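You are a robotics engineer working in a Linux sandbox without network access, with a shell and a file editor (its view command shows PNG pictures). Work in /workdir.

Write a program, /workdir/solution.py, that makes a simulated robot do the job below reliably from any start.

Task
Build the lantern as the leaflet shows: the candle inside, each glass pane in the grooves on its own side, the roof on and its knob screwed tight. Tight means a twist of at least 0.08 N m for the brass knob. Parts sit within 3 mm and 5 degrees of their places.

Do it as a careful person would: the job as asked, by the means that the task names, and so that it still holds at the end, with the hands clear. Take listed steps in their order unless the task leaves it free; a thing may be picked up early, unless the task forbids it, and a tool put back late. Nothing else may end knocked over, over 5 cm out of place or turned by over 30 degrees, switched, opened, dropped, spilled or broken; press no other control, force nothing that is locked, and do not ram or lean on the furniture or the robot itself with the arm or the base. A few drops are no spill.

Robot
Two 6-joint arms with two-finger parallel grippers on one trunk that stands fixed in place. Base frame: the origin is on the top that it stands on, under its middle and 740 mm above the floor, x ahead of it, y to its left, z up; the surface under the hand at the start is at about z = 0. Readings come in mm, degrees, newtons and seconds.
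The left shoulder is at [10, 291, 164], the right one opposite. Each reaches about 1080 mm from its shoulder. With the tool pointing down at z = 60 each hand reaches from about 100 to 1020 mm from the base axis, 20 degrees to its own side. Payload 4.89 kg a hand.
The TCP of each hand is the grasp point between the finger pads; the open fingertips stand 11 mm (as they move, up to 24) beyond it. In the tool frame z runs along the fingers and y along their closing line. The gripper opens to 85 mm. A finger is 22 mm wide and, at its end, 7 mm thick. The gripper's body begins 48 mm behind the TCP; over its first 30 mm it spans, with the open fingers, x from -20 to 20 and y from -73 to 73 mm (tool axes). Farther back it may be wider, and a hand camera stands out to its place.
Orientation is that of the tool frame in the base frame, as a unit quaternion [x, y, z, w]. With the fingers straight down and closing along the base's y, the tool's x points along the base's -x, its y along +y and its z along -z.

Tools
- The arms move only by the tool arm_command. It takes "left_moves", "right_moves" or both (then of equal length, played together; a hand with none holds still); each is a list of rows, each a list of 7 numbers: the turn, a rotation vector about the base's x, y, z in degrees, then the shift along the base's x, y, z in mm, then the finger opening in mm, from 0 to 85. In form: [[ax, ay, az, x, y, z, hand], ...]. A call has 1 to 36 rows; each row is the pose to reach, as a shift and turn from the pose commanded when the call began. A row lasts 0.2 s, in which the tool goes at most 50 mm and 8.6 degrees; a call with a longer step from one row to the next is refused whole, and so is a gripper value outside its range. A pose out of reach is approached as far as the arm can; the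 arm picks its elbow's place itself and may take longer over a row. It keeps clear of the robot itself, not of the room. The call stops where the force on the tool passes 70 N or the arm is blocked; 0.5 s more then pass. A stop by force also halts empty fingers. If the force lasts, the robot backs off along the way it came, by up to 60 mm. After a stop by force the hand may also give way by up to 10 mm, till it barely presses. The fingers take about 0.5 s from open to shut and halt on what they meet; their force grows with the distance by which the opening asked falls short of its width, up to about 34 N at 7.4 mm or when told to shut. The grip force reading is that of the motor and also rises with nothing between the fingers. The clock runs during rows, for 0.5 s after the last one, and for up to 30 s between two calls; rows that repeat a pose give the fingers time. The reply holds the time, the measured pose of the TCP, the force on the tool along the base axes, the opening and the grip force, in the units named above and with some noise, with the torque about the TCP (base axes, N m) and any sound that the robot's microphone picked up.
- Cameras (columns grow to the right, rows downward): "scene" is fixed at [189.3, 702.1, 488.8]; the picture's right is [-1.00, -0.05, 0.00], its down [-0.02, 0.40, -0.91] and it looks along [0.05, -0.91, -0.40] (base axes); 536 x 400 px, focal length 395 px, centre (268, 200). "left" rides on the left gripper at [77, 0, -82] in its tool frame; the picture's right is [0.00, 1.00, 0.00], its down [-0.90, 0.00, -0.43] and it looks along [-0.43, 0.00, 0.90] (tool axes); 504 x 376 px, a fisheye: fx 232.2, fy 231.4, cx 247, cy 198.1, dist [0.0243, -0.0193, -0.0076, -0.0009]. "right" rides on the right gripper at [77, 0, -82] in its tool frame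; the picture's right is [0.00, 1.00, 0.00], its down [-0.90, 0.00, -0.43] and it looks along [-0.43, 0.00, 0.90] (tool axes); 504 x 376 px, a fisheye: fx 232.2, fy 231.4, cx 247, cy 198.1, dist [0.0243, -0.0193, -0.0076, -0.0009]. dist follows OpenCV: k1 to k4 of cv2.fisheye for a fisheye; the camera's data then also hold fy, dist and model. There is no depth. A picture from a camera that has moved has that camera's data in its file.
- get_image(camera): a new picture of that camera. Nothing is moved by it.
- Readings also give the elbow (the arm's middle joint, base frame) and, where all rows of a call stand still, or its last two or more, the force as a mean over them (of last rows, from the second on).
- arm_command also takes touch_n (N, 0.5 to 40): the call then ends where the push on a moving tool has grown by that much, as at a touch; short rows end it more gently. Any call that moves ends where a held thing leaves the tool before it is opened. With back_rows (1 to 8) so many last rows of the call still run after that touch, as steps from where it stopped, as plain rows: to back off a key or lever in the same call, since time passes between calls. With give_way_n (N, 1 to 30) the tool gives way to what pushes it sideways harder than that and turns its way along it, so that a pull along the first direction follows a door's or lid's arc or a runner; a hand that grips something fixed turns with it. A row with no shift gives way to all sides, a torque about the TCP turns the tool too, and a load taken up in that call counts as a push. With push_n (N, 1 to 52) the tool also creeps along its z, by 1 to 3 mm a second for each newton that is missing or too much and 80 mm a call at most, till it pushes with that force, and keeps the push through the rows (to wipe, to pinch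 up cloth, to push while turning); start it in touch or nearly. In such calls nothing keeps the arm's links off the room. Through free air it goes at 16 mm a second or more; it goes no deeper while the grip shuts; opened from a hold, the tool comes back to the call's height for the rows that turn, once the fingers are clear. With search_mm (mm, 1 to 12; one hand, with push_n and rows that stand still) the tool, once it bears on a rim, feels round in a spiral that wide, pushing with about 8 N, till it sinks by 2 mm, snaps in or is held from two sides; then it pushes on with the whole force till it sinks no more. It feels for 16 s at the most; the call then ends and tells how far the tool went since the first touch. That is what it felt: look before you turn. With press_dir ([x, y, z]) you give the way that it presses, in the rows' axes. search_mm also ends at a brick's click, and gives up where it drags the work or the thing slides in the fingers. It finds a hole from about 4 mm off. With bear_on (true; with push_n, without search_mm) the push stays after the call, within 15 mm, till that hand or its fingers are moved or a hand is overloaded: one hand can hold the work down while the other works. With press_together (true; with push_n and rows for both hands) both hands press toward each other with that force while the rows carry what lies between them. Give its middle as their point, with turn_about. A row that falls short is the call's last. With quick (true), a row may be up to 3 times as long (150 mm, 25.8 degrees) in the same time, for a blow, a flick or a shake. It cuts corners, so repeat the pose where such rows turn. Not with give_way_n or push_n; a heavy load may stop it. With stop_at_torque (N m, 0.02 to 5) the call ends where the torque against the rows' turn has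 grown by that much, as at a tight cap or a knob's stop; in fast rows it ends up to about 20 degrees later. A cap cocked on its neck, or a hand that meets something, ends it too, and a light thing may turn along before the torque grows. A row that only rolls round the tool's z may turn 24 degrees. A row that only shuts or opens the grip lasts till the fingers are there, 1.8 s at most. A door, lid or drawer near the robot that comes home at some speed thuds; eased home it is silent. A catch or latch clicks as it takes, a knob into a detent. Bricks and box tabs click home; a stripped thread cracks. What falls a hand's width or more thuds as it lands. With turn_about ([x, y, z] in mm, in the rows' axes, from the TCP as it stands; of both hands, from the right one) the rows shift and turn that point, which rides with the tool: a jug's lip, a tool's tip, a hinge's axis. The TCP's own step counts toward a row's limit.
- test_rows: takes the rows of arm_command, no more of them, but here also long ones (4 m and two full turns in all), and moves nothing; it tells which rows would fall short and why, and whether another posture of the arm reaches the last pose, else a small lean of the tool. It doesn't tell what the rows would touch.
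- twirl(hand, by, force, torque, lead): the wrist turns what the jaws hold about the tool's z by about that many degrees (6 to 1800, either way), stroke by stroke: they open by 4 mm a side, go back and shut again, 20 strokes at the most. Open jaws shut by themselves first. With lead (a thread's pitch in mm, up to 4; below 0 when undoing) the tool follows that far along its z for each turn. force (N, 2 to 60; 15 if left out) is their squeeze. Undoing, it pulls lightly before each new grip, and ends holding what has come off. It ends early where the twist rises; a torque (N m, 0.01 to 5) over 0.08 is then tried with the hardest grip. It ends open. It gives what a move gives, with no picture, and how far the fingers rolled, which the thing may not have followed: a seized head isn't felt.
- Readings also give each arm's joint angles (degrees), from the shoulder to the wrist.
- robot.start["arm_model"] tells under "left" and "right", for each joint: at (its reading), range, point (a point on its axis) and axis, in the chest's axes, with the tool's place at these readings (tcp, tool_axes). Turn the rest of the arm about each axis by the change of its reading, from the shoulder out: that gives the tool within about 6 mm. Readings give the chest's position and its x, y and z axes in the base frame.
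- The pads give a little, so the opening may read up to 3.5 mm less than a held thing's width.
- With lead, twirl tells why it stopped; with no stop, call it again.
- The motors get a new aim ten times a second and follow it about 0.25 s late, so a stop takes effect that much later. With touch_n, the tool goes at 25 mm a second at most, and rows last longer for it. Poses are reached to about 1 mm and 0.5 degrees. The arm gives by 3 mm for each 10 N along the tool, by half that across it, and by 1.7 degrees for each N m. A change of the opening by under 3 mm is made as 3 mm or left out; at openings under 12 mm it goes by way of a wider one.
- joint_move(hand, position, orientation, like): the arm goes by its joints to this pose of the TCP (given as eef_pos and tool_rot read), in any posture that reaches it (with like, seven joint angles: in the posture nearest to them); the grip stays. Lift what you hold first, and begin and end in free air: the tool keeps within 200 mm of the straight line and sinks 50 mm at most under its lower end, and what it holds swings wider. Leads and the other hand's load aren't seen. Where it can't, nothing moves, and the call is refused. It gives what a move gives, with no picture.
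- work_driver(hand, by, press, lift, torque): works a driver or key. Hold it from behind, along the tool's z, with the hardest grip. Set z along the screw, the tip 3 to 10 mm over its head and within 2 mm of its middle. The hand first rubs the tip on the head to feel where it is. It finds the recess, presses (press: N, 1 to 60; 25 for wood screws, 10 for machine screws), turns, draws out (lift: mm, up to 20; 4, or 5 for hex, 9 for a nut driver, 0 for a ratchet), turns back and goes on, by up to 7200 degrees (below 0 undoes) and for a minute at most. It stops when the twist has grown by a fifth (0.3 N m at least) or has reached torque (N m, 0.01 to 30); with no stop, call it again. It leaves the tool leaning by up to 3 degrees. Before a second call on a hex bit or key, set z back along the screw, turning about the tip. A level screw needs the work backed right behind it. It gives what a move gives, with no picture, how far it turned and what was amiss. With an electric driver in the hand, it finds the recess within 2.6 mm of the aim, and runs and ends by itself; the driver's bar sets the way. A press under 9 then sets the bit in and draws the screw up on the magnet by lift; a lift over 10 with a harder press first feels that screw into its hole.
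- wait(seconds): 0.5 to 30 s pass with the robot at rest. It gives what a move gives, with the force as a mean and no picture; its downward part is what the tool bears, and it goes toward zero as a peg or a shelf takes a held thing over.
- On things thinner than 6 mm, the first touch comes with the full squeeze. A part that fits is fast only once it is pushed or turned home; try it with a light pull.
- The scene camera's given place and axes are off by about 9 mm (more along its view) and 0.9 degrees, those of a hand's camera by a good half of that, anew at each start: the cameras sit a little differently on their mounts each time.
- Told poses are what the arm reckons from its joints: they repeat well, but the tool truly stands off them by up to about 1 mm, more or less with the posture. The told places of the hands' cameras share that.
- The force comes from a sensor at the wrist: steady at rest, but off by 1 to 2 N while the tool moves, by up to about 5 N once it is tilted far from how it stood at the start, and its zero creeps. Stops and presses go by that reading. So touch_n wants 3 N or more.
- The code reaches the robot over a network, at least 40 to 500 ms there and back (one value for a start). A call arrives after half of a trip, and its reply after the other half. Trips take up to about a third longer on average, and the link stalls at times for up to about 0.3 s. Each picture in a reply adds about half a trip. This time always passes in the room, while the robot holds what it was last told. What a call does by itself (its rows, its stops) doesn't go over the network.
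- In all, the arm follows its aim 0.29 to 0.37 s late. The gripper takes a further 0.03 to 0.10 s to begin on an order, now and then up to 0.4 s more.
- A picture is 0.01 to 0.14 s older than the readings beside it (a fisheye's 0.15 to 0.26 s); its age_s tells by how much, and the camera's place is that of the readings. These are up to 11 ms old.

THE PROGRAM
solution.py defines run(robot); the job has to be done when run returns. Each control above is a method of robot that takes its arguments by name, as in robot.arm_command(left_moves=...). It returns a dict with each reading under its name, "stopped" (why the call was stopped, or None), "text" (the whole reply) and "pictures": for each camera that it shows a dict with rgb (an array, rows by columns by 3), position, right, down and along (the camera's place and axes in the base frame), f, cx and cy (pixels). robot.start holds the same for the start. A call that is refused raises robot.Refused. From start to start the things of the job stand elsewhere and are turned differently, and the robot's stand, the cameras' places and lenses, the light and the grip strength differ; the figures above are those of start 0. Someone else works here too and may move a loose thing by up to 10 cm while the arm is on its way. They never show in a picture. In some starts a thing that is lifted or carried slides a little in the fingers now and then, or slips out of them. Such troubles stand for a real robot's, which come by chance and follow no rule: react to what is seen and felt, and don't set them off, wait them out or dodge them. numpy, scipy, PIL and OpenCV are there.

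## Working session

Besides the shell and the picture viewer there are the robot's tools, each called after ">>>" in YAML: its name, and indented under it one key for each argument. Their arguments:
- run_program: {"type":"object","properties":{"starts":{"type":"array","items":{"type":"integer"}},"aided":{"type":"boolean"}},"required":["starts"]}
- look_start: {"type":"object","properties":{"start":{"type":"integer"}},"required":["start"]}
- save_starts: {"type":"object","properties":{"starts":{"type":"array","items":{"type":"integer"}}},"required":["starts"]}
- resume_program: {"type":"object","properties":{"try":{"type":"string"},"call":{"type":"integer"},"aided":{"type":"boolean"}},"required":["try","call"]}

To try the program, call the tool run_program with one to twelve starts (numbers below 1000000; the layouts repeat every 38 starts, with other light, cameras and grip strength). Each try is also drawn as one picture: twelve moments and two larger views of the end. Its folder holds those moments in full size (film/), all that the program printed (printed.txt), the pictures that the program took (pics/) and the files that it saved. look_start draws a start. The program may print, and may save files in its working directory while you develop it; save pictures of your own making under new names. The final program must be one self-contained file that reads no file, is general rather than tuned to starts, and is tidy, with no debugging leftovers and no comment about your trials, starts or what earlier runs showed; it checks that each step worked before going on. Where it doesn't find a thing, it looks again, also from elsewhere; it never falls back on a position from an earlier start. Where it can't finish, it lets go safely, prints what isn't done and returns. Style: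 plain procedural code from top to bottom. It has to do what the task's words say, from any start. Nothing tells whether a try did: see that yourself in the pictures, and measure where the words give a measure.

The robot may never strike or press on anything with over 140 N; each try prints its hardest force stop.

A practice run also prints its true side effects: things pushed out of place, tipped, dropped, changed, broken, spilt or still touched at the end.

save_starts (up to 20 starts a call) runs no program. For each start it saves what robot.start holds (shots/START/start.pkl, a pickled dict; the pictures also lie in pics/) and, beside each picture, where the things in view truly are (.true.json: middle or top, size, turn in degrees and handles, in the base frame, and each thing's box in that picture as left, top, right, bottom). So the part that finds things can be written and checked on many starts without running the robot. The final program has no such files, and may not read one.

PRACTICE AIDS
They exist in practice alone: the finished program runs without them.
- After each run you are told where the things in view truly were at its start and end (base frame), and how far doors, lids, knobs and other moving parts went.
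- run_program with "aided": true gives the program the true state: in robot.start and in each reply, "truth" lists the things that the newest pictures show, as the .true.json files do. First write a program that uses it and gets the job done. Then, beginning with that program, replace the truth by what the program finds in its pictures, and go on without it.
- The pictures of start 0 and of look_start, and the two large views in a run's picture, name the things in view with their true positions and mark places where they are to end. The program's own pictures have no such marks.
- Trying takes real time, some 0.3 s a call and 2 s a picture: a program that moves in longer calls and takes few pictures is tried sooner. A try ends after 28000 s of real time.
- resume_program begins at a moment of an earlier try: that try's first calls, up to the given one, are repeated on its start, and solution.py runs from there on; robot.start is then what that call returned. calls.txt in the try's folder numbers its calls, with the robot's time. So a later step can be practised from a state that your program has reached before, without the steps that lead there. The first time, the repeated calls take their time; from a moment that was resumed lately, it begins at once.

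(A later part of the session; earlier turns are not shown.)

```bash
cd /workdir; cat dev/core.py dev/plan.py
```

```text
from itertools import product

import cv2
import numpy as np
from scipy.ndimage import gaussian_filter1d
from scipy.optimize import least_squares
from scipy.spatial.transform import Rotation

HANDS = ("left", "right")
SIDE = {"left": 1, "right": -1}
OTHER = {"left": "right", "right": "left"}
DOWN = np.diag([-1.0, 1.0, -1.0])
UP = np.array([0.0, 0.0, 1.0])
CAMERA_AT = np.array([77.0, 0.0, -82.0])

PANES = ("red", "yellow", "green", "blue")
POSTS = ("post 1", "post 2", "post 3", "post 4")
PARTS = ("candle", *POSTS, *PANES, "roof", "knob")
COLOURS = (*PANES, "white", "dark", "walnut", "copper", "wood")

state = {}


class Trouble(Exception):
    """A step did not work out."""


# ---------------------------------------------------------------- geometry

def vec(*values):
    return np.array(values, float)


def at_height(point, z):
    return vec(point[0], point[1], z)


def wrap(angle, period=360.0):
    return (angle + period / 2) % period - period / 2


def turn(rotvec):
    return Rotation.from_rotvec(rotvec, degrees=True).as_matrix()


def turn_of(matrix):
    return Rotation.from_matrix(matrix).as_rotvec(degrees=True)


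def spin(yaw):
    return turn([0.0, 0.0, yaw])


def heading(direction):
    return float(np.degrees(np.arctan2(direction[1], direction[0])))


def frame(position, axes=None):
    pose = np.eye(4)
    pose[:3, 3] = position
    if axes is not None:
        pose[:3, :3] = axes
    return pose


def standing(position, yaw=0.0):
    return frame(position, spin(yaw))


def pointing_down(position, yaw):
    return frame(position, spin(yaw) @ DOWN)


def shifted(pose, shift):
    return frame(pose[:3, 3] + shift, pose[:3, :3])


def moved(pose, about, shift, rotvec):
    """The pose, shifted along and turned about the axes of another frame."""
    return about @ frame(shift, turn(rotvec)) @ np.linalg.inv(about) @ pose


def at_level(pose, z):
    return frame(at_height(pose[:3, 3], z), pose[:3, :3])


def raised(pose, z):
    """The pose, lifted to the height z if it is below it."""
    return at_level(pose, max(z, pose[2, 3]))


def apply(pose, points):
    return np.asarray(points, float) @ pose[:3, :3].T + pose[:3, 3]


def ring(radius, z, count=8, first=0.0):
    angles = np.radians(first + 360 * np.arange(count) / count)
    return np.stack([radius * np.cos(angles), radius * np.sin(angles), np.full(count, float(z))], 1)


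def lattice(*axes):
    return np.array(list(product(*axes)), float)


def yaw_of(pose):
    return heading(pose[:3, 0])


def lean_of(pose):
    return float(np.degrees(np.arccos(min(1.0, abs(pose[2, 2])))))


SOCKETS = [standing(spin(yaw) @ vec(-45, -45, 4), yaw) for yaw in (0, 90, 180, 270)]


def gap_between(a, b):
    return np.linalg.norm(a[:3, 3] - b[:3, 3]), np.linalg.norm(turn_of(a[:3, :3] @ b[:3, :3].T))


# ---------------------------------------------------------------- moving the arms

def order(method, **arguments):
    try:
        state["reply"] = getattr(state["robot"], method)(**arguments)
    except state["robot"].Refused as refusal:
        raise Trouble(f"the robot refused a move: {refusal}")
    return state["reply"]


def reading(hand, name):
    return np.array(state["reply"][hand + "_" + name], float)


def tool_pose(hand):
    return frame(reading(hand, "eef_pos"), Rotation.from_quat(reading(hand, "tool_rot")).as_matrix())


def row_to(aim, pose, gap):
    rotation = turn_of(pose[:3, :3] @ aim[:3, :3].T)
    return [float(v) for v in (*rotation, *(pose[:3, 3] - aim[:3, 3]), gap)]


def steps_between(a, b, step, swing=8.0):
    rotation = turn_of(b[:3, :3] @ a[:3, :3].T)
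    shift = b[:3, 3] - a[:3, 3]
    count = max(1, int(np.ceil(max(np.linalg.norm(shift) / step, np.linalg.norm(rotation) / swing))))
    return [frame(a[:3, 3] + shift * k / count, turn(rotation * k / count) @ a[:3, :3])
            for k in range(1, count + 1)]


def move(hand, *poses, gap=None, step=40.0, rest=1, **options):
    """Take the tool through the poses in straight lines; returns why it stopped, or None."""
    arm = state[hand]
    arm["gap"] = arm["gap"] if gap is None else gap
    path = [arm["aim"]]
    for pose in poses or [arm["aim"]]:
        path += steps_between(path[-1], pose, step)
    path = path[1:] + [path[-1]] * rest
    for first in range(0, len(path), 36):
        part = path[first:first + 36]
        rows = [row_to(arm["aim"], pose, arm["gap"]) for pose in part]
        reply = order("arm_command", **{hand + "_moves": rows}, **options)
        off, twist = gap_between(tool_pose(hand), part[-1])
        short = off > 6 or twist > 3
        if reply["stopped"] or short:
            arm["aim"] = tool_pose(hand)
            return reply["stopped"] or "it fell short"
        arm["aim"] = part[-1]
    return None


def go(hand, *poses, **options):
    reason = move(hand, *poses, **options)
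    if reason:
        raise Trouble(f"the {hand} arm stopped: {reason}")


# ---------------------------------------------------------------- cameras

def axes_of(picture):
    u, _, v = np.linalg.svd(np.stack([picture["right"], picture["down"], picture["along"]], 1))
    return u @ v


def corrected(picture, fix):
    """The camera of a picture with the found errors of its mount and lens taken out."""
    return {"rgb": picture["rgb"], "picture": picture,
            "pose": frame(picture["position"], axes_of(picture)) @ frame(fix[:3], turn(fix[3:6])),
            "focal": vec(picture["f"], picture["fy"]) * (1 + fix[6] / 100),
            "centre": vec(picture["cx"], picture["cy"]) + fix[7:9],
            "dist": np.asarray(picture["dist"], float) + [fix[9] / 100, 0, 0, 0]}


def project(view, points):
    local = (np.asarray(points, float) - view["pose"][:3, 3]) @ view["pose"][:3, :3]
    radius = np.hypot(local[..., 0], local[..., 1]) + 1e-9
    angle = np.arctan2(radius, local[..., 2])
    bent = angle * np.polyval([*view["dist"][::-1], 1], np.minimum(angle, 1.35) ** 2)
    return view["centre"] + view["focal"] * local[..., :2] * (bent / radius)[..., None]


def rays(view, pixels):
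    flat = (np.asarray(pixels, float) - view["centre"]) / view["focal"]
    bent = np.linalg.norm(flat, axis=-1) + 1e-9
    angle = bent
    for _ in range(5):
        angle = bent / np.polyval([*view["dist"][::-1], 1], np.minimum(angle, 1.35) ** 2)
    local = np.concatenate([flat * (np.sin(angle) / bent)[..., None], np.cos(angle)[..., None]], -1)
    return local @ view["pose"][:3, :3].T


def on_level(view, pixels, z):
    origin, way = view["pose"][:3, 3], rays(view, pixels)
    return origin + way * ((z - origin[2]) / np.minimum(way[..., 2], -1e-3))[..., None]


def sample(image, pixels, smooth=cv2.INTER_LINEAR):
    pixels = np.asarray(pixels, np.float32)
    return cv2.remap(image, pixels[..., 0], pixels[..., 1], smooth)


def level_grid(centre, half, pitch, z):
    xs, ys = (middle + np.arange(-reach, reach + pitch / 2, pitch) for middle, reach in zip(centre, half * np.ones(2)))
    return np.stack(np.broadcast_arrays(xs[None, :], ys[:, None], float(z)), -1)


def unhidden(view, points, screens=()):
    """Which points lie in the picture, clear of the hand's own fingers and of the given blocks."""
    pixels = project(view, points)
    height, width = view["rgb"].shape[:2]
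    inside = (np.abs(pixels - [width / 2, height / 2]) < [width / 2 - 4, height / 2 - 4]).all(-1)
    inside &= np.linalg.norm(pixels - [width / 2, height / 2], axis=-1) < 0.48 * width
    to_tool = np.linalg.inv(view["tool"])
    eye, local = apply(to_tool, view["pose"][:3, 3]), apply(to_tool, points)
    tips = 26 - 13 * (view["gap"] / 85) ** 2
    for x in (12.0, 0.0, -12.0):
        share = (eye[0] - x) / np.maximum(eye[0] - local[..., 0], 1e-6)
        cut = eye + (local - eye) * share[..., None]
        fingers = (np.abs(cut[..., 1]) > view["gap"] / 2 - 1) & (np.abs(cut[..., 1]) < 75) & (cut[..., 2] < tips)
        inside &= ~((share < 1) & (fingers | (cut[..., 2] < -40)))
    for pose, (x, y, low, high) in screens:
        eye = (view["pose"][:3, 3] - pose[:3, 3]) @ pose[:3, :3]
        way = (points - view["pose"][:3, 3]) @ pose[:3, :3] + 1e-9
        near, far = (vec(-x, -y, low) + 0.5 - eye) / way, (vec(x, y, high) - 0.5 - eye) / way
        enter, leave = np.minimum(near, far).max(-1), np.maximum(near, far).min(-1)
        inside &= ~((enter < np.minimum(leave, 1)) & (leave > 0))
    return inside


def look(hand):
    order("wait", seconds=0.5)
    picture = state["robot"].get_image(camera=hand)["pictures"][hand]
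    tool = frame(reading(hand, "eef_pos"), axes_of(picture) @ state[hand]["mount"])
    view = corrected({**picture, "position": apply(tool, CAMERA_AT)}, state[hand]["fix"])
    held = state[hand]["held"]
    load = {held["name"]: tool @ np.linalg.inv(held["grip"])} if held else {}
    return {**view, "tool": tool, "gap": float(reading(hand, "finger_gap")), "load": load}


def table_grain(view, grid):
    """The table's fine markings as seen from above, and where they can be trusted."""
    rgb = view["rgb"].astype(np.float32)
    woody = ((rgb[..., 0] > 60) & (rgb[..., 0] > 1.2 * rgb[..., 2])).astype(np.uint8)
    woody = cv2.erode(cv2.morphologyEx(woody, cv2.MORPH_CLOSE, np.ones((5, 5))), np.ones((5, 5)))
    pixels = project(view, grid)
    grain = sample(np.log(rgb.mean(2) + 8), pixels, cv2.INTER_CUBIC)
    offset = grid - view["pose"][:3, 3]
    steep = np.hypot(offset[..., 0], offset[..., 1]) < -1.15 * offset[..., 2]
    usable = sample(woody, pixels, cv2.INTER_NEAREST) * steep
    return cv2.GaussianBlur(grain, (0, 0), 1) - cv2.GaussianBlur(grain, (0, 0), 4), usable


def match_grain(first, second, grid, reach):
    """Pairs of table points at which two top views show the same marking."""
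    half = 14
    rim = half + reach + 1
    usable = np.zeros_like(first[1])
    usable[rim:-rim, rim:-rim] = cv2.erode(first[1] & second[1], np.ones((33, 33)))[rim:-rim, rim:-rim]
    corners = cv2.goodFeaturesToTrack(first[0], 250, 0.003, 14, mask=usable, blockSize=9)
    pairs = []
    for x, y in [] if corners is None else corners[:, 0].astype(int):
        window = second[0][y - rim + 1:y + rim, x - rim + 1:x + rim]
        score = cv2.matchTemplate(window, first[0][y - half:y + half + 1, x - half:x + half + 1], cv2.TM_CCOEFF_NORMED)
        _, best, _, (i, j) = cv2.minMaxLoc(score)
        if best < 0.7 or min(i, j) == 0 or max(i, j) == 2 * reach:
            continue
        s = score[j - 1:j + 2, i - 1:i + 2]
        skew = (s[2, 2] + s[0, 0] - s[2, 0] - s[0, 2]) / 4
        curve = np.array([[s[1, 0] + s[1, 2] - 2 * best, skew], [skew, s[0, 1] + s[2, 1] - 2 * best]])
        if np.linalg.eigvalsh(curve)[1] < -0.03:
            slide = vec(i, j) - reach - np.linalg.solve(curve, [(s[1, 2] - s[1, 0]) / 2, (s[2, 1] - s[0, 1]) / 2])
            pairs.append([grid[y, x], grid[y, x] + vec(*slide, 0)])
    return np.array(pairs).reshape(-1, 2, 3)


def calibrate(views):
    """Errors of a hand camera's mount and lens, from views of the table that have to agree."""
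    spread = vec(3, 3, 6, 0.6, 0.6, 0.6, 3, 3, 3, 3, 0.15, 0.15)
    grid = level_grid(np.mean([view["tool"][:3, 3] for view in views], 0), 330, 1.0, 0)

    def adjusted(fix):
        result = [corrected(view["picture"], fix) for view in views]
        for new, view in zip(result, views):
            pivot = view["tool"][:3, 3]
            new["pose"] = frame(pivot, turn([fix[10], fix[11], 0])) @ frame(-pivot) @ new["pose"]
        return result

    def misfit(fix):
        cameras = adjusted(fix)
        apart = np.concatenate([(on_level(cameras[i], a, 0) - on_level(cameras[j], b, 0))[:, :2].ravel()
                                for i, j, a, b in links])
        return np.r_[np.sign(apart) * np.sqrt(np.log1p((apart / scatter) ** 2)), 3 * fix / spread]

    fix = np.zeros(12)
    for reach, scatter in ((20, 2.0), (4, 0.6), (2, 0.3)):
        cameras = adjusted(fix)
        grains = [table_grain(camera, grid) for camera in cameras]
        links = []
        for j in range(len(views)):
            for i in range(j):
                pairs = match_grain(grains[i], grains[j], grid, reach)
                links.append((i, j, project(cameras[i], pairs[:, 0]), project(cameras[j], pairs[:, 1])))
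        solved = least_squares(misfit, fix, x_scale=spread, max_nfev=25)
        fix = solved.x
    return fix, int((np.abs(solved.fun[:-12]) < 1).sum() // 2)

# ---------------------------------------------------------------- keeping clear

BLOCKS = {"base": [(60, 60, 0, 22)], "candle": [(17, 17, 0, 33)], "knob": [(12, 12, 0, 26)],
          "roof": [(60, 60, 0, 14), (35, 35, 0, 26), (13, 13, 0, 64)], "post": [(8, 8, 0, 130)],
          "pane": [(41, 2, 0, 108)], "rack": [(32, 32, 0, 22)], "tray": [(57, 30, 0, 20)],
          "leaflet": [(210, 165, -130, 0)]}
STAND = [(frame([0, 0, 0]), (48, 48, 0, 60)), (frame([0, 0, 0]), (76, 27, 60, 112)),
         (frame([0, 0, 100], turn([0, -15, 0])), (22, 15, 0, 800))]


def kind(name):
    return "pane" if name in PANES else name.split()[0]


def arm_points(hand, poses):
    """Shoulder, elbow, wrist points and sideways direction for tool poses, and how far inside its range the arm is."""
    side, shoulder = SIDE[hand], state[hand]["shoulder"]
    along = poses[:, :3, 2]
    wrist = poses[:, :3, 3] - 242 * along
    offset = wrist - shoulder
    radius = np.hypot(offset[:, 0], offset[:, 1])
    azimuth = np.arctan2(offset[:, 1], offset[:, 0]) + side * np.arcsin(np.minimum(1, 134 / radius))
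    ahead = np.stack([np.cos(azimuth), np.sin(azimuth), 0 * azimuth], 1)
    inward = side * np.cross(ahead, UP)
    link = side * np.cross(inward, along)
    bent = np.linalg.norm(link, axis=1)
    link /= bent[:, None] + 1e-9
    forearm = wrist - 100 * link - 134 * inward
    span = np.linalg.norm(forearm - shoulder, axis=1)
    rise = np.arctan2(forearm[:, 2] - shoulder[2], ((forearm - shoulder) * ahead).sum(1))
    rise += np.arccos(np.clip((span ** 2 + 425 ** 2 - 392 ** 2) / (850 * span), -1, 1))
    elbow = shoulder + 425 * (np.cos(rise)[:, None] * ahead + np.sin(rise)[:, None] * UP)
    roll = np.degrees(np.arccos(np.clip(-(poses[:, :3, 0] * link).sum(1), -1, 1)))
    slack = np.min([radius - 155, 812 - span, span - 150, 3 * (171 - roll), 200 * (bent - 0.3),
                    3 * (110 - np.degrees(np.abs(azimuth)))], 0)
    return shoulder + 0 * elbow, elbow, forearm, wrist, inward, slack


def beads(a, b, radius, count):
    """Spheres (x, y, z, radius) strung from a to b."""
    centres = np.stack([a + (b - a) * t for t in np.linspace(0, 1, count)], -2)
    return np.concatenate([centres, np.full(centres.shape[:-1] + (1,), float(radius))], -1)


def hand_spheres(gap):
    tips = 24 - 13 * (gap / 85) ** 2
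    spheres = [(0, 0, -122, 40), (0, 0, -160, 42), (0, 0, -200, 42), (80, 0, -88, 27), (52, 0, -120, 20), (0, 0, -70, 22)]
    spheres += [(-44, y, -96, 20) for y in (-18, 0, 18)]
    for side in (-1, 1):
        spheres += [(x, side * (gap / 2 + 5), tips - 6, 6) for x in (-6, 6)]
        spheres += [(x, side * (gap / 2 + 8), tips - 18, 8) for x in (-4, 4)]
        spheres += [(0, side * (gap / 2 + 12), -18, 14), (0, side * (gap / 4 + 33), -45, 19), (0, side * 45, -72, 22),
                    (0, side * 22, -85, 24)]
    return np.array(spheres, float)


def arm_spheres(hand, poses, gap, load=()):
    """Spheres around the shoulder, the rest of the arm and the hand with its load, and the arm's slack."""
    shoulder, elbow, forearm, wrist, inward, slack = arm_points(hand, poses)
    upper = np.concatenate([beads(shoulder - 120 * UP, shoulder, 68, 4),
                            beads(shoulder + 55 * inward, shoulder + 165 * inward, 62, 4),
                            beads(shoulder + 138 * inward, elbow + 138 * inward, 54, 9)], 1)
    lower = np.concatenate([beads(elbow + 20 * inward, elbow + 150 * inward, 58, 3), beads(elbow, forearm, 46, 9),
                            beads(forearm, forearm + 134 * inward, 46, 4), beads(forearm + 134 * inward, wrist, 46, 3)], 1)
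    pieces = [hand_spheres(gap)] + ([np.array(load)] if len(load) else [])
    tool = np.concatenate([np.broadcast_to(piece, (len(poses), *piece.shape[-2:])) for piece in pieces], 1)
    tool[..., :3] = np.einsum("nij,nkj->nki", poses[:, :3, :3], tool[..., :3]) + poses[:, None, :3, 3]
    return upper, lower, tool, slack


def blocks(things, without=()):
    return [(pose, size) for name, pose in things.items() if name not in without for size in BLOCKS[kind(name)]]


def from_blocks(spheres, listed):
    """Least distance of each row of spheres from the blocks."""
    least = np.full(spheres.shape[:-1], np.inf)
    for pose, (x, y, low, high) in listed:
        local = (spheres[..., :3] - pose[:3, 3]) @ pose[:3, :3] - [0, 0, (low + high) / 2]
        least = np.minimum(least, np.linalg.norm(np.maximum(np.abs(local) - [x, y, (high - low) / 2], 0), axis=-1))
    return (least - spheres[..., 3]).min(-1)


def from_spheres(a, b):
    apart = np.linalg.norm(a[:, :, None, :3] - b[:, None, :, :3], axis=-1)
    return (apart - a[:, :, None, 3] - b[:, None, :, 3]).min((1, 2))


def clearance(hand, poses, gap, without=(), load=()):
    """How much room is left at each pose; below zero it is out of reach or touches something."""
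    upper, lower, tool, slack = arm_spheres(hand, np.array(poses), gap, load)
    other = state[OTHER[hand]]
    pose, opening, margin = (other["aim"], other["gap"], 0) if other["held"] else (parked(OTHER[hand]), 85, 20)
    neighbour = np.concatenate(arm_spheres(OTHER[hand], pose[None], opening)[:3], 1)
    arm = np.concatenate([upper[:, 4:], lower], 1)
    return np.min([slack, from_blocks(arm, blocks(state["things"]) + STAND) - 4,
                   from_blocks(tool, blocks(state["things"], without) + STAND),
                   from_spheres(tool, upper) - 18, from_spheres(np.concatenate([arm, tool], 1), neighbour) - margin], 0)


def corners_of(listed):
    """The corners of blocks and the middles of their upper and lower edges."""
    return np.concatenate([apply(pose, lattice([-x, 0, x], [-y, 0, y], [low, high])) for pose, (x, y, low, high) in listed])


def load_spheres(name, grip):
    corners = corners_of(blocks({name: np.linalg.inv(grip)}))
    return np.c_[corners, np.full(len(corners), 5.0)]


def hang_of(pose, load):
    """How far the fingers or their load reach below the tool."""
    return max([26.0] + [-(pose[:3, :3] @ sphere[:3])[2] for sphere in load])


def travel_height(hang):
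    """Height of the tool at which what hangs below it passes over all the parts."""
    return corners_of(blocks(state["things"], ["leaflet"]) + STAND[:2])[:, 2].max() + 28 + hang


def load_of(hand):
    held = state[hand]["held"]
    return load_spheres(held["name"], held["grip"]) if held else ()


def swing(start, goal, vias, extra):
    """Poses along straight legs, the tool turning about the vertical the short way plus extra degrees."""
    angle = wrap(heading(goal[:3, 1]) - heading(start[:3, 1])) + extra
    rest = turn_of(spin(-angle) @ goal[:3, :3] @ start[:3, :3].T)
    corners = np.array([start[:3, 3], *vias, goal[:3, 3]])
    marks = np.r_[0, np.cumsum(np.linalg.norm(np.diff(corners, axis=0), axis=1) + 1e-6)]
    count = 1 + int(max(marks[-1] / 38, (abs(angle) + np.linalg.norm(rest)) / 7.5))
    return [frame([np.interp(t * marks[-1], marks, corners[:, k]) for k in range(3)],
                  spin(angle * t) @ turn(rest * t) @ start[:3, :3]) for t in np.linspace(0, 1, count + 1)]


def travel(hand, goal, gap=None):
    """Go up, over everything and down to the goal by the route that leaves most room."""
    arm = state[hand]
    if gap_between(goal, parked(hand))[0] > 10:
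        make_way_for(hand)
    if np.linalg.norm((goal - arm["aim"])[:2, 3]) < 6 and gap_between(goal, arm["aim"])[1] < 5:
        return go(hand, goal, gap=gap)
    load = load_of(hand)
    level = travel_height(max(hang_of(arm["aim"], load), hang_of(goal, load)))
    routes = []
    for height in (level, level + 70, level + 150):
        for vias in ([], [(320, 0)], [(280, 120 * SIDE[hand])], [(330, -150 * SIDE[hand])], [(430, 150 * SIDE[hand])]):
            for extra in (0, 360, -360):
                path = swing(raised(arm["aim"], height), raised(goal, height), [at_height(v, height) for v in vias], extra)
                room = clearance(hand, path, max(arm["gap"], gap or 0), load=load)
                cost = 0.05 * len(path) + 0.01 * (height - level) + 0.1 * np.maximum(-room, 0).sum()
                routes.append((min(room.min(), 15) - cost, room, path))
        if max(route[1].min() for route in routes) > 8:
            break
    _, room, path = max(routes, key=lambda route: route[0])
    if room.min() < min(-6, max(-16, min(room[0], room[-1]) - 2)):
        raise Trouble(f"no free way for the {hand} arm")
    go(hand, path[0], rest=0)
    go(hand, *path[1:], goal, gap=gap)


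def parked(hand):
    return pointing_down([190, 170 * SIDE[hand], 640], 0)


def make_way_for(hand):
    other = OTHER[hand]
    if not state[other]["held"] and gap_between(state[other]["aim"], parked(other))[0] > 10:
        travel(other, parked(other))
```

```bash
cd /workdir; cat dev/find.py dev/fit.py dev/survey.py
```

```text
# ---------------------------------------------------------------- finding things by their colours

def ramp(values, low, high):
    return np.clip((values - low) / (high - low), 0, 1)


def colour_maps(view):
    """How much each pixel looks like each of COLOURS, judged against the table's wood."""
    if "colours" not in view:
        rgb = cv2.GaussianBlur(view["rgb"].astype(np.float32), (0, 0), 0.7) + 6
        tones = np.log(np.dstack([rgb.mean(2), rgb[..., 0] / rgb[..., 1], rgb[..., 2] / rgb[..., 1]]))
        woody = (tones[..., 0] > 4.2) & (np.abs(tones[..., 1] - 0.25) < 0.2) & (np.abs(tones[..., 2] + 0.5) < 0.3)
        light, red, blue = np.moveaxis(tones - np.median(tones[woody], 0), 2, 0)
        tint = red + 0.17 * light
        neutral = ramp(np.abs(tint), 0.2, 0.12)
        crimson = ramp(red + blue, 0.36, 0.48) * ramp(red, 0.25, 0.35)
        view["colours"] = np.dstack([
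            crimson,
            neutral * ramp(blue, -0.17, -0.32) * ramp(light, -0.9, -0.6),
            ramp(tint, -0.16, -0.28) * ramp(blue, 0.1, 0.0),
            ramp(blue, 0.5, 0.62),
            ramp(blue, 0.18, 0.28) * ramp(blue, 0.6, 0.5) * ramp(light, -0.1, 0.15),
            ramp(light, -0.45, -0.7) * ramp(tint, 0.25, 0.15) * ramp(red, -0.1, 0.0),
            ramp(red + blue, 0.16, 0.3) * ramp(light, -0.2, -0.45) * ramp(tint, 0.2, 0.1) * ramp(red, -0.08, 0.0),
            ramp(tint, 0.12, 0.2) * (1 - crimson),
            neutral * ramp(np.abs(blue), 0.22, 0.12) * ramp(light, -0.7, -0.45)])
    return view["colours"]


def marks_of(name):
    """Groups of points of a thing that show a colour (weight above zero) or must not show it."""
    sloping = np.tan(np.radians(36))
    return {
        "base": [("dark", 0.7, ring(63.6, 22, 4, 45)), ("dark", -0.7, ring(45, 22, 4)), ("yellow", 0.3, ring(21.5, 27))],
        "candle": [("white", 1, ring(13, 16)), ("white", -2, ring(31, 10))],
        "knob": [("yellow", 1, np.r_[ring(7, 16), [16 * UP]]), ("yellow", -1, ring(20, 16)), ("yellow", -1, [55 * UP])],
        "roof": [("copper", 1, np.r_[ring(74, 10, 4, 45), ring(52, 10, 4), ring(30, 22)]),
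                 ("copper", -1, np.r_[ring(74, 10, 4, 17), ring(74, 10, 4, -17)])],
        "post": [("dark", 1, lattice([0], [0], [40, 70, 100, 125])), ("dark", -0.5, ring(18, 125))],
        "pane": [(name, 1, lattice([-35, 35], [0], [40, 70, 100])), (name, -0.5, lattice([-50, 50], [0], [70, 100])),
                 (name, -0.5, lattice([-35, 35], [-14, 14], [100]))],
        "leaflet": [("white", 1, [(x, (z - 133) * sloping, z) for x in (-195, -70, 70, 195) for z in (16, 70, 125)]),
                    ("wood", 1, np.r_[lattice([-180, -60, 60, 180], [-112], [0]), lattice([-228, 228], [-85], [0])]),
                    ("white", -1, [(x, (z - 133) * sloping, z) for x in (-228, 228) for z in (16, 70)])],
    }[kind(name)]


def votes(views, points, screens):
    """Share of the views that show each colour at the points."""
    total, count = 0, 0.3
    for view in views:
        nearness = 400 / np.maximum(np.linalg.norm(points - view["pose"][:3, 3], axis=-1), 300)
        weight = (unhidden(view, points, screens + blocks(view["load"])) * nearness ** 2)[..., None]
        total, count = total + weight * sample(colour_maps(view), project(view, points)), count + weight
    return total / count


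def mark_score(name, pose, views):
    """How well the thing's marks match the pictures at this pose."""
    screens = blocks(state["things"], [name])
    return sum(weight * votes(views, apply(pose, points)[None], screens)[..., COLOURS.index(colour)].mean()
               for colour, weight, points in marks_of(name))


def survey_grid(views, centre, half, pitch, screens):
    return {"views": views, "centre": centre, "half": half, "pitch": pitch, "screens": screens, "levels": {}}


def score_map(grid, marks, yaw):
    """How well the marks, turned by yaw, match the pictures with their origin at each grid point."""
    score = 0
    for colour, weight, points in marks:
        for x, y, z in np.asarray(points) @ spin(yaw).T:
            if z not in grid["levels"]:
                level = votes(grid["views"], level_grid(grid["centre"], grid["half"], grid["pitch"], z), grid["screens"])
                grid["levels"][z] = dict(zip(COLOURS, cv2.split(level.astype(np.float32))))
            level = grid["levels"][z][colour]
            shift = np.array([[1, 0, -x / grid["pitch"]], [0, 1, -y / grid["pitch"]]])
            score = score + cv2.warpAffine(level, shift, level.shape[::-1]) * (weight / len(points))
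    return score


def best_match(grid, marks, yaws, taken=()):
    """Pose and score of the marks' best match, away from the places that are taken."""
    scores = np.array([score_map(grid, marks, yaw) for yaw in yaws])
    places = level_grid(grid["centre"], grid["half"], grid["pitch"], 0)
    for place, radius in taken:
        scores[:, np.linalg.norm(places - at_height(place, 0), axis=-1) < radius] = -1
    k, row, column = np.unravel_index(np.argmax(scores), scores.shape)
    return standing(places[row, column], yaws[k]), float(scores[k, row, column])

# ---------------------------------------------------------------- fitting a thing's edges to pictures

def box(x, y, low, high):
    return lattice([-x, x], [-y, y], [low, high])


def turned_body(*profile):
    return np.concatenate([ring(radius, z, 36) for radius, z in profile])


BODIES = {"post": np.r_[box(8, 8, 2.5, 130), box(5.5, 5.5, 0, 1)], "pane": box(41, 1.5, 0, 108), "roof": box(60, 60, 0, 13),
          "candle": turned_body((19, 0), (19, 16)),
          "knob": turned_body((7.5, 0), (11, 9.5), (12.8, 13), (12.8, 18), (11.8, 22), (9.5, 25), (6, 26))}
HOLDER_TOP = {"post": 22, "pane": 20}
ENDS = {"post": (8, 2.5, 130, (-6, -4.5, 4.5, 6)), "pane": (41, 0, 108, (-0.6, 0, 0.6))}


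def edge_points(corners, centre, pitch=0.75):
    """Points along a closed polygon; each row is the point, the edge's direction and its outer side."""
    rows = []
    for a, b in zip(corners, np.roll(corners, -1, 0)):
        count = max(1, int(np.linalg.norm(b - a) / pitch))
        points = a + (b - a) * ((np.arange(count) + 0.5) / count)[:, None]
        rows.append(np.stack(np.broadcast_arrays(points, (b - a) / np.linalg.norm(b - a), points - centre), 1))
    return np.concatenate(rows)


def outline(body, eye):
    """Silhouette of a convex body as seen from the eye."""
    centre = body.mean(0)
    axes = np.linalg.svd((centre - eye)[None])[2]
    local = (body - eye) @ axes.T
    hull = cv2.convexHull((local[:, 1:] / local[:, :1]).astype(np.float32), returnPoints=False)[:, 0]
    return edge_points(body[hull], centre)


def free_sockets():
    return [socket for socket in SOCKETS if not any(np.allclose(socket, place) for place in state["built"].values())]


def in_holder(pose):
    return 3 < pose[2, 3] < 9 and lean_of(pose) < 10


def body_of(name, pose):
    """The points that span a thing, less the foot that a holder hides; of a lying post, those of its lit upper face."""
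    body = BODIES[kind(name)].copy()
    if kind(name) == "post" and lean_of(pose) > 40:
        return body[body[:, 1] > 0]
    if kind(name) in ("post", "pane") and in_holder(pose):
        body[:, 2] = np.maximum(body[:, 2], HOLDER_TOP[kind(name)] - pose[2, 3])
    return body


def edges_of(name, pose, eye):
    """Edges of a thing that show from the eye, in its own frame; the lantern's are those of its upper parts."""
    eye = apply(np.linalg.inv(pose), eye)
    if name != "base":
        return outline(body_of(name, pose), eye)
    tops = ["roof"] if "roof" in state["built"] else [post for post in POSTS if post in state["built"]]
    return np.concatenate([outline(apply(state["built"][top], body_of(top, state["built"][top])), eye) for top in tops] +
                          [edge_points(apply(socket, ring(11.67, 18, 4, 45)), apply(socket, 18 * UP))
                           for socket in free_sockets()])


def lantern_at(pose):
    return {"base": pose, **{name: pose @ place for name, place in state["built"].items()}}


def screens_for(name, pose, view):
    """Blocks that may hide a thing which stands at the pose."""
    if name == "base":
        return blocks({**state["things"], **view["load"], **lantern_at(pose)})
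    return blocks({**state["things"], **view["load"]}, [name]) + blocks({name: pose})[1:]


def shade_of(name, pose, view):
    """A picture in which the thing is darker than what lies around it."""
    rgb = view["rgb"].astype(np.float32)
    if kind(name) == "post" and lean_of(pose) > 40:
        return np.log(rgb + 6) @ np.float32([-1, 2, -1])
    if name == "roof" or name == "base" and "roof" in state["built"]:
        return -np.log((rgb[..., 0] + 6) / (rgb[..., 1] + 6)) - 0.2 * np.log(rgb.mean(2) + 6)
    if kind(name) in ("base", "post"):
        return rgb.max(2) / np.percentile(rgb.max(2), 75)
    if name == "candle":
        return -0.5 * rgb[..., 2] / np.percentile(rgb[..., 2], 75)
    channel, sign = {"red": (0, -1), "green": (0, 1), "blue": (2, -1), "yellow": (2, 1), "knob": (2, 1)}[name]
    return sign * np.log((rgb[..., channel] + 20) / (rgb[..., 1] + 20))


def find_edges(view, shade, edges, reach):
    """For each model point, the nearby pixel at which the shade rises most toward the outer side."""
    pixels = project(view, edges[:, 0])
    along = project(view, edges[:, 0] + 0.1 * edges[:, 1]) - pixels
    along /= np.linalg.norm(along, axis=1)[:, None] + 1e-9
    normal = along[:, ::-1] * [1, -1]
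    normal *= np.sign(((project(view, edges[:, 0] + 0.01 * edges[:, 2]) - pixels) * normal).sum(1))[:, None]
    offsets = np.arange(-reach - 1, reach + 1.01, 0.25)
    spots = pixels[:, None] + offsets[None, :, None] * normal[:, None]
    profile = sum(sample(shade, spots + k * along[:, None], cv2.INTER_CUBIC) for k in (-0.8, 0, 0.8)) / 3
    rise = cv2.GaussianBlur(profile[:, 4:] - profile[:, :-4], (9, 1), 1.5)
    offsets = offsets[2:-2]
    best = np.argmax((rise * (1 - 0.4 * (offsets / (reach + 1)) ** 2))[:, 1:-1], 1) + 1
    before, peak, after = (rise[np.arange(len(best)), best + k] for k in (-1, 0, 1))
    bend = np.minimum(before - 2 * peak + after, -1e-9)
    found = offsets[best] + 0.25 * np.clip((before - after) / (2 * bend), -2, 2)
    return pixels + normal * found[:, None], normal, (peak > 0.03) & (np.abs(found) < reach)


def fit_edges(views, name, pose, spread, reaches=(5, 2.5, 1.5), about=None):
    """Pose at which a thing's edges lie on the pictured ones, and for each view the share of its edges that do.

    spread tells how far it may be off along and about its own axes, or those of the frame about.
    """
    spread, about = vec(*spread), pose if about is None else about
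    free = np.flatnonzero(spread)
    shades = [shade_of(name, pose, view) for view in views]

    def posed(values):
        full = np.zeros(6)
        full[free] = values[:-1]
        return moved(pose, about, full[:3], full[3:])

    def distances(values):
        return [((project(view, apply(posed(values), points)) - pixels) * normal).sum(1) + values[-1]
                for view, points, pixels, normal in seen]

    def misfit(values):
        apart = np.concatenate(distances(values)) / scatter
        return np.r_[np.sign(apart) * np.sqrt(np.log1p(apart ** 2) * 20 / len(apart)), values / np.r_[spread[free], 0.3]]

    values = np.zeros(len(free) + 1)
    for reach in reaches:
        seen, totals, now, scatter = [], [], posed(values), reach / 4
        for view, shade in zip(views, shades):
            edges = edges_of(name, now, view["pose"][:3, 3])
            points = apply(now, edges[:, 0])
            chosen = np.unique(np.round(project(view, points)), axis=0, return_index=True)[1]
            edges = edges[chosen[unhidden(view, points[chosen], screens_for(name, now, view))]]
            if len(edges):
                placed = edges @ now[:3, :3].T + [now[:3, 3], np.zeros(3), np.zeros(3)]
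                pixels, normal, good = find_edges(view, shade, placed, reach)
                seen.append((view, edges[good, 0], pixels[good], normal[good]))
                totals.append(len(edges))
        if sum(len(entry[1]) for entry in seen) < 15:
            return pose, np.zeros(1)
        values = least_squares(misfit, values, max_nfev=15).x
    state["last_fit"] = (views, seen, posed(values), values)
    return posed(values), np.array([(np.abs(apart) < 0.8).sum() for apart in distances(values)]) / np.maximum(totals, 15)


def colour_steps(view, points, offsets):
    """How sharply the colour changes down the picture through the points, where it does not do so beside them."""
    light, pixels = np.log(view["rgb"].astype(np.float32) + 20), project(view, points)
    beside = np.array([pixels[np.argmin(pixels[:, 0])] - [5, 0], pixels[np.argmax(pixels[:, 0])] + [5, 0]])
    profiles = [sample(light, line[:, None] + offsets[:, None] * [0, 1], cv2.INTER_CUBIC).mean(0) for line in (pixels, beside)]
    inner, outer = (cv2.GaussianBlur(np.gradient(profile, offsets, axis=0), (1, 21), 3) for profile in profiles)
    steps = np.minimum(np.linalg.norm(inner, axis=1), np.linalg.norm(inner - outer, axis=1))
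    return np.sqrt(steps / (steps.max() + 0.02))


def fit_ends(view, name, pose, about, spread):
    """Pose of a long part that the hand's camera sees end-on, from the three corners that show.

    spread tells how far it may be off along x and z and about y of the frame about.
    """
    half, foot, top, across = ENDS[kind(name)]
    foot = max(foot, body_of(name, pose)[:, 2].min())
    facing = pose @ standing([0, 0, 0], 90 * round(heading(apply(np.linalg.inv(pose), view["pose"][:3, 3])) / 90))
    trials = lattice(np.linspace(-2.5, 2.5, 15), np.linspace(-4.8, 0.2, 76), np.linspace(-2.5, 2.5, 61)) * spread
    sine, cosine = np.sin(np.radians(trials[:, 2])), np.cos(np.radians(trials[:, 2]))
    score = np.exp(-(trials[:, 1:] / [1.5, 0.7]) ** 2) @ [0.05, 0.4] - np.abs(trials / spread) ** [2, 1, 2] @ [0.08, 0.1, 0.08]
    offsets = np.arange(-70, 70, 0.25)
    for x, z, weight, blur in ((half, foot, 1.7, 0.1), (half, top, 1, 7), (-half, top, 1, 7)):
        a, b, c = apply(np.linalg.inv(about) @ facing, [x, 0, z])
        corners = np.stack([trials[:, 0] + a * cosine + c * sine, b + 0 * sine, trials[:, 1] + c * cosine - a * sine], 1)
        rows = (project(view, apply(about, corners)) - project(view, apply(about, [a, b, c])))[:, 1]
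        steps = gaussian_filter1d(colour_steps(view, apply(facing, lattice([x], across, [z])), offsets), blur)
        score += weight * np.interp(rows, offsets, steps, 0, 0)
    x, z, pitch = trials[np.argmax(score)]
    return moved(pose, about, [x, 0, z], [0, pitch, 0])


def groove_evidence(views, pose):
    """For each side of a post, how strongly the pictures show a groove there."""
    evidence = np.zeros(4)
    for view in views:
        light = np.log(view["rgb"].astype(np.float32).mean(2) + 6)
        for side in range(4):
            face = pose @ standing([0, 0, 0], 90 * side)
            eye = apply(np.linalg.inv(face), view["pose"][:3, 3])
            lines = [lattice([5, 6, 7], [0], [130])]
            if eye[0] > 40:
                lines.append(lattice([8], [0], np.arange(80, 128, 4)))
            for line in lines:
                points = apply(face, line + lattice([0], [0, -5, 5], [0])[:, None])
                seen = unhidden(view, points[0], blocks(state["things"]))
                middle, left, right = sample(light, project(view, points))
                if seen.any():
                    evidence[side] += np.minimum(np.abs(middle - left), np.abs(middle - right))[seen].mean()
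    return evidence


def turn_to_grooves(views, pose):
    """A post's pose, turned so that its two grooves face along its own x and y."""
    evidence = groove_evidence(views, pose)
    lead = evidence - np.roll(evidence, 2)
    sureness = np.minimum(lead, np.roll(lead, -1))
    if sureness.max() < 0.05:
        raise Trouble("cannot tell where a post's grooves are")
    return pose @ standing([0, 0, 0], 90 * np.argmax(sureness))

# ---------------------------------------------------------------- surveying the table

YAWS = {"base": range(0, 90, 4), "roof": range(0, 90, 5), "pane": range(0, 180, 5), "leaflet": range(-140, -39, 3)}
LEAST_SCORE = {"base": 0.5, "roof": 0.55, "pane": 0.25, "post": 0.5, "candle": 0.45, "knob": 0.3, "leaflet": 1.3}
HOLDER = {"post": "rack", "pane": "tray"}
FIRST_GUESSES = {"post": [(0, yaw) for yaw in (0, 18, -18, 36, -36)], "pane": [(0, 0), (4, 0), (-4, 0), (0, 6), (0, -6)]}
OVERVIEWS = [(230, 0, 330), (330, 280, 310), (460, 280, 350), (420, 40, 350)]


def spread_of(name, shift):
    """How far a standing thing may be off: in place, in lean and in yaw."""
    return shift, shift, 0, 2.0 * (kind(name) == "pane"), 0, 0 if name in ("candle", "knob") else shift


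def best_fit(views, name, pose, shift, reaches=(5, 2.5, 1.5)):
    """The best of the fits that begin a little to the sides of the pose or turned from it."""
    starts = [pose @ standing([0, y, 0], yaw) for y, yaw in FIRST_GUESSES.get(kind(name), [(0, 0)])]
    return max((fit_edges(views, name, start, spread_of(name, shift), reaches) for start in starts), key=lambda fit: fit[1].mean())


def refine(name, pose, views):
    """Fit a roughly placed thing to the views that are nearest to it."""
    centre = apply(pose, UP * BLOCKS[kind(name)][-1][3])[None]
    views = [view for view in views if unhidden(view, centre, screens_for(name, pose, view))[0] or name == "base"]
    views = sorted(views, key=lambda view: np.linalg.norm(view["pose"][:3, 3] - centre))[:5]
    return best_fit(views, name, pose, 10, (7, 4, 2, 1.5))


def stand_on_table_or_holder(name, pose, views):
    """Fit a thing at the heights at which it can stand: a pane in its tray, a post in its rack or on the table."""
    heights = {"pane": [6], "post": [6, 0, 22]}.get(kind(name), [0])
    lead = 0.02 if name in state["doubtful"] else 0.09
    return max((refine(name, at_level(pose, z), views) for z in heights), key=lambda fit: fit[1].mean() + lead * in_holder(fit[0]))


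def record(name, pose):
    things = state["things"]
    things.update(lantern_at(pose) if name == "base" else {name: pose})
    if kind(name) in HOLDER and name not in state["doubtful"] and in_holder(pose):
        things[f"{HOLDER[kind(name)]} of {name}"] = standing(at_height(pose[:3, 3], 0), yaw_of(pose))


def lantern_marks():
    if "roof" in state["built"]:
        return [(colour, weight, apply(state["built"]["roof"], points)) for colour, weight, points in marks_of("roof")]
    marks = marks_of("base")
    for name, place in state["built"].items():
        if kind(name) == "post":
            marks += [(colour, weight, apply(place, points)) for colour, weight, points in marks_of(name)]
    total = sum(max(0, weight) for _, weight, _ in marks)
    return [(colour, weight / total, points) for colour, weight, points in marks]


def robot_places():
    """Middle and radius of the robot's own feet."""
    return [(np.zeros(3), 65)] + [(state[hand]["shoulder"], 85) for hand in HANDS]


def find_all(views):
    """Find the lantern, the leaflet and all loose parts anew in the views."""
    things, middle = state["things"], vec(340, -20, 0)
    earlier, state["views"] = things.get("base"), views
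    held = [state[hand]["held"]["name"] for hand in HANDS if state[hand]["held"]]
    loose = [name for name in ("roof", *PANES, *POSTS[::-1], "candle", "knob") if name not in state["built"] and name not in held]
    for name in ("base", "leaflet", *state["built"], *loose):
        things.pop(name, None)
    pose, score = best_match(survey_grid(views, middle, vec(440, 640), 7, []), marks_of("leaflet"), YAWS["leaflet"])
    if score > LEAST_SCORE["leaflet"]:
        things["leaflet"] = pose @ frame(133 * UP, turn([54, 0, 0]))
    grid = survey_grid(views, middle, vec(360, 620), 4, blocks(things, [n for n in things if n != "leaflet"]))
    yaws = YAWS["base"] if earlier is None else yaw_of(earlier) + np.arange(-44, 45, 4)
    pose, score = best_match(grid, lantern_marks(), yaws)
    if score < LEAST_SCORE["base"] * (0.7 if state["built"] else 1):
        if earlier is not None:
            record("base", earlier)
        raise Trouble("the base is not to be seen")
    record("base", refine("base", pose, views)[0])
    taken = [(things["base"][:3, 3], 75), *robot_places()]
    for name in loose:
        if name == "candle" or name == "knob" and "candle" not in loose:
            grid = survey_grid(views, middle, vec(360, 620), 4, blocks(things))
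        misleading = []
        while name not in things and len(misleading) < 3:
            pose, score = best_match(grid, marks_of(name), YAWS.get(kind(name), [0]), taken + misleading)
            if score < LEAST_SCORE[kind(name)]:
                break
            misleading.append((pose[:3, 3], 25))
            pose, shares = stand_on_table_or_holder(name, pose, views)
            if shares.mean() > 0.3:
                record(name, pose)
                taken.append((pose[:3, 3], 28))


def overview(hand, attempt):
    """Pictures of the hand's half of the table from above; each attempt takes them from other places."""
    views, aside = [], spin(100 * attempt) @ vec(0, 70 * (attempt > 0), 0)
    for x, y, z in OVERVIEWS:
        pose = pointing_down((vec(x, y, z) + aside) * [1, SIDE[hand], 1], 0)
        if clearance(hand, [pose], state[hand]["gap"], load=load_of(hand))[0] > 0:
            travel(hand, pose)
            views.append(look(hand))
    return views


def calibrate_camera(hand):
    side, views = SIDE[hand], []
    for x, y, z, yaw in ((330, 100, 330, 0), (300, 100, 200, 110), (300, 100, 200, 0), (300, 100, 200, -110), (300, 0, 200, 0)):
        go(hand, pointing_down([x, y * side, z], yaw * side))
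        views.append(look(hand))
    fix, matches = calibrate(views)
    if matches < 100:
        raise Trouble(f"the {hand} camera's pictures of the table do not agree")
    state[hand]["fix"] = fix
    return [{**view, **corrected(view["picture"], fix)} for view in views]


def first_survey():
    """Calibrate both hand cameras and take pictures of the whole table."""
    for hand in HANDS:
        go(hand, raised(state[hand]["aim"], 330))
    go("right", pointing_down([330, -250, 400], 0), parked("right"))
    views = calibrate_camera("left")
    go("left", pointing_down([280, 120, 380], 0), parked("left"))
    views += calibrate_camera("right")
    return views + overview("right", 0) + overview("left", 0)
```

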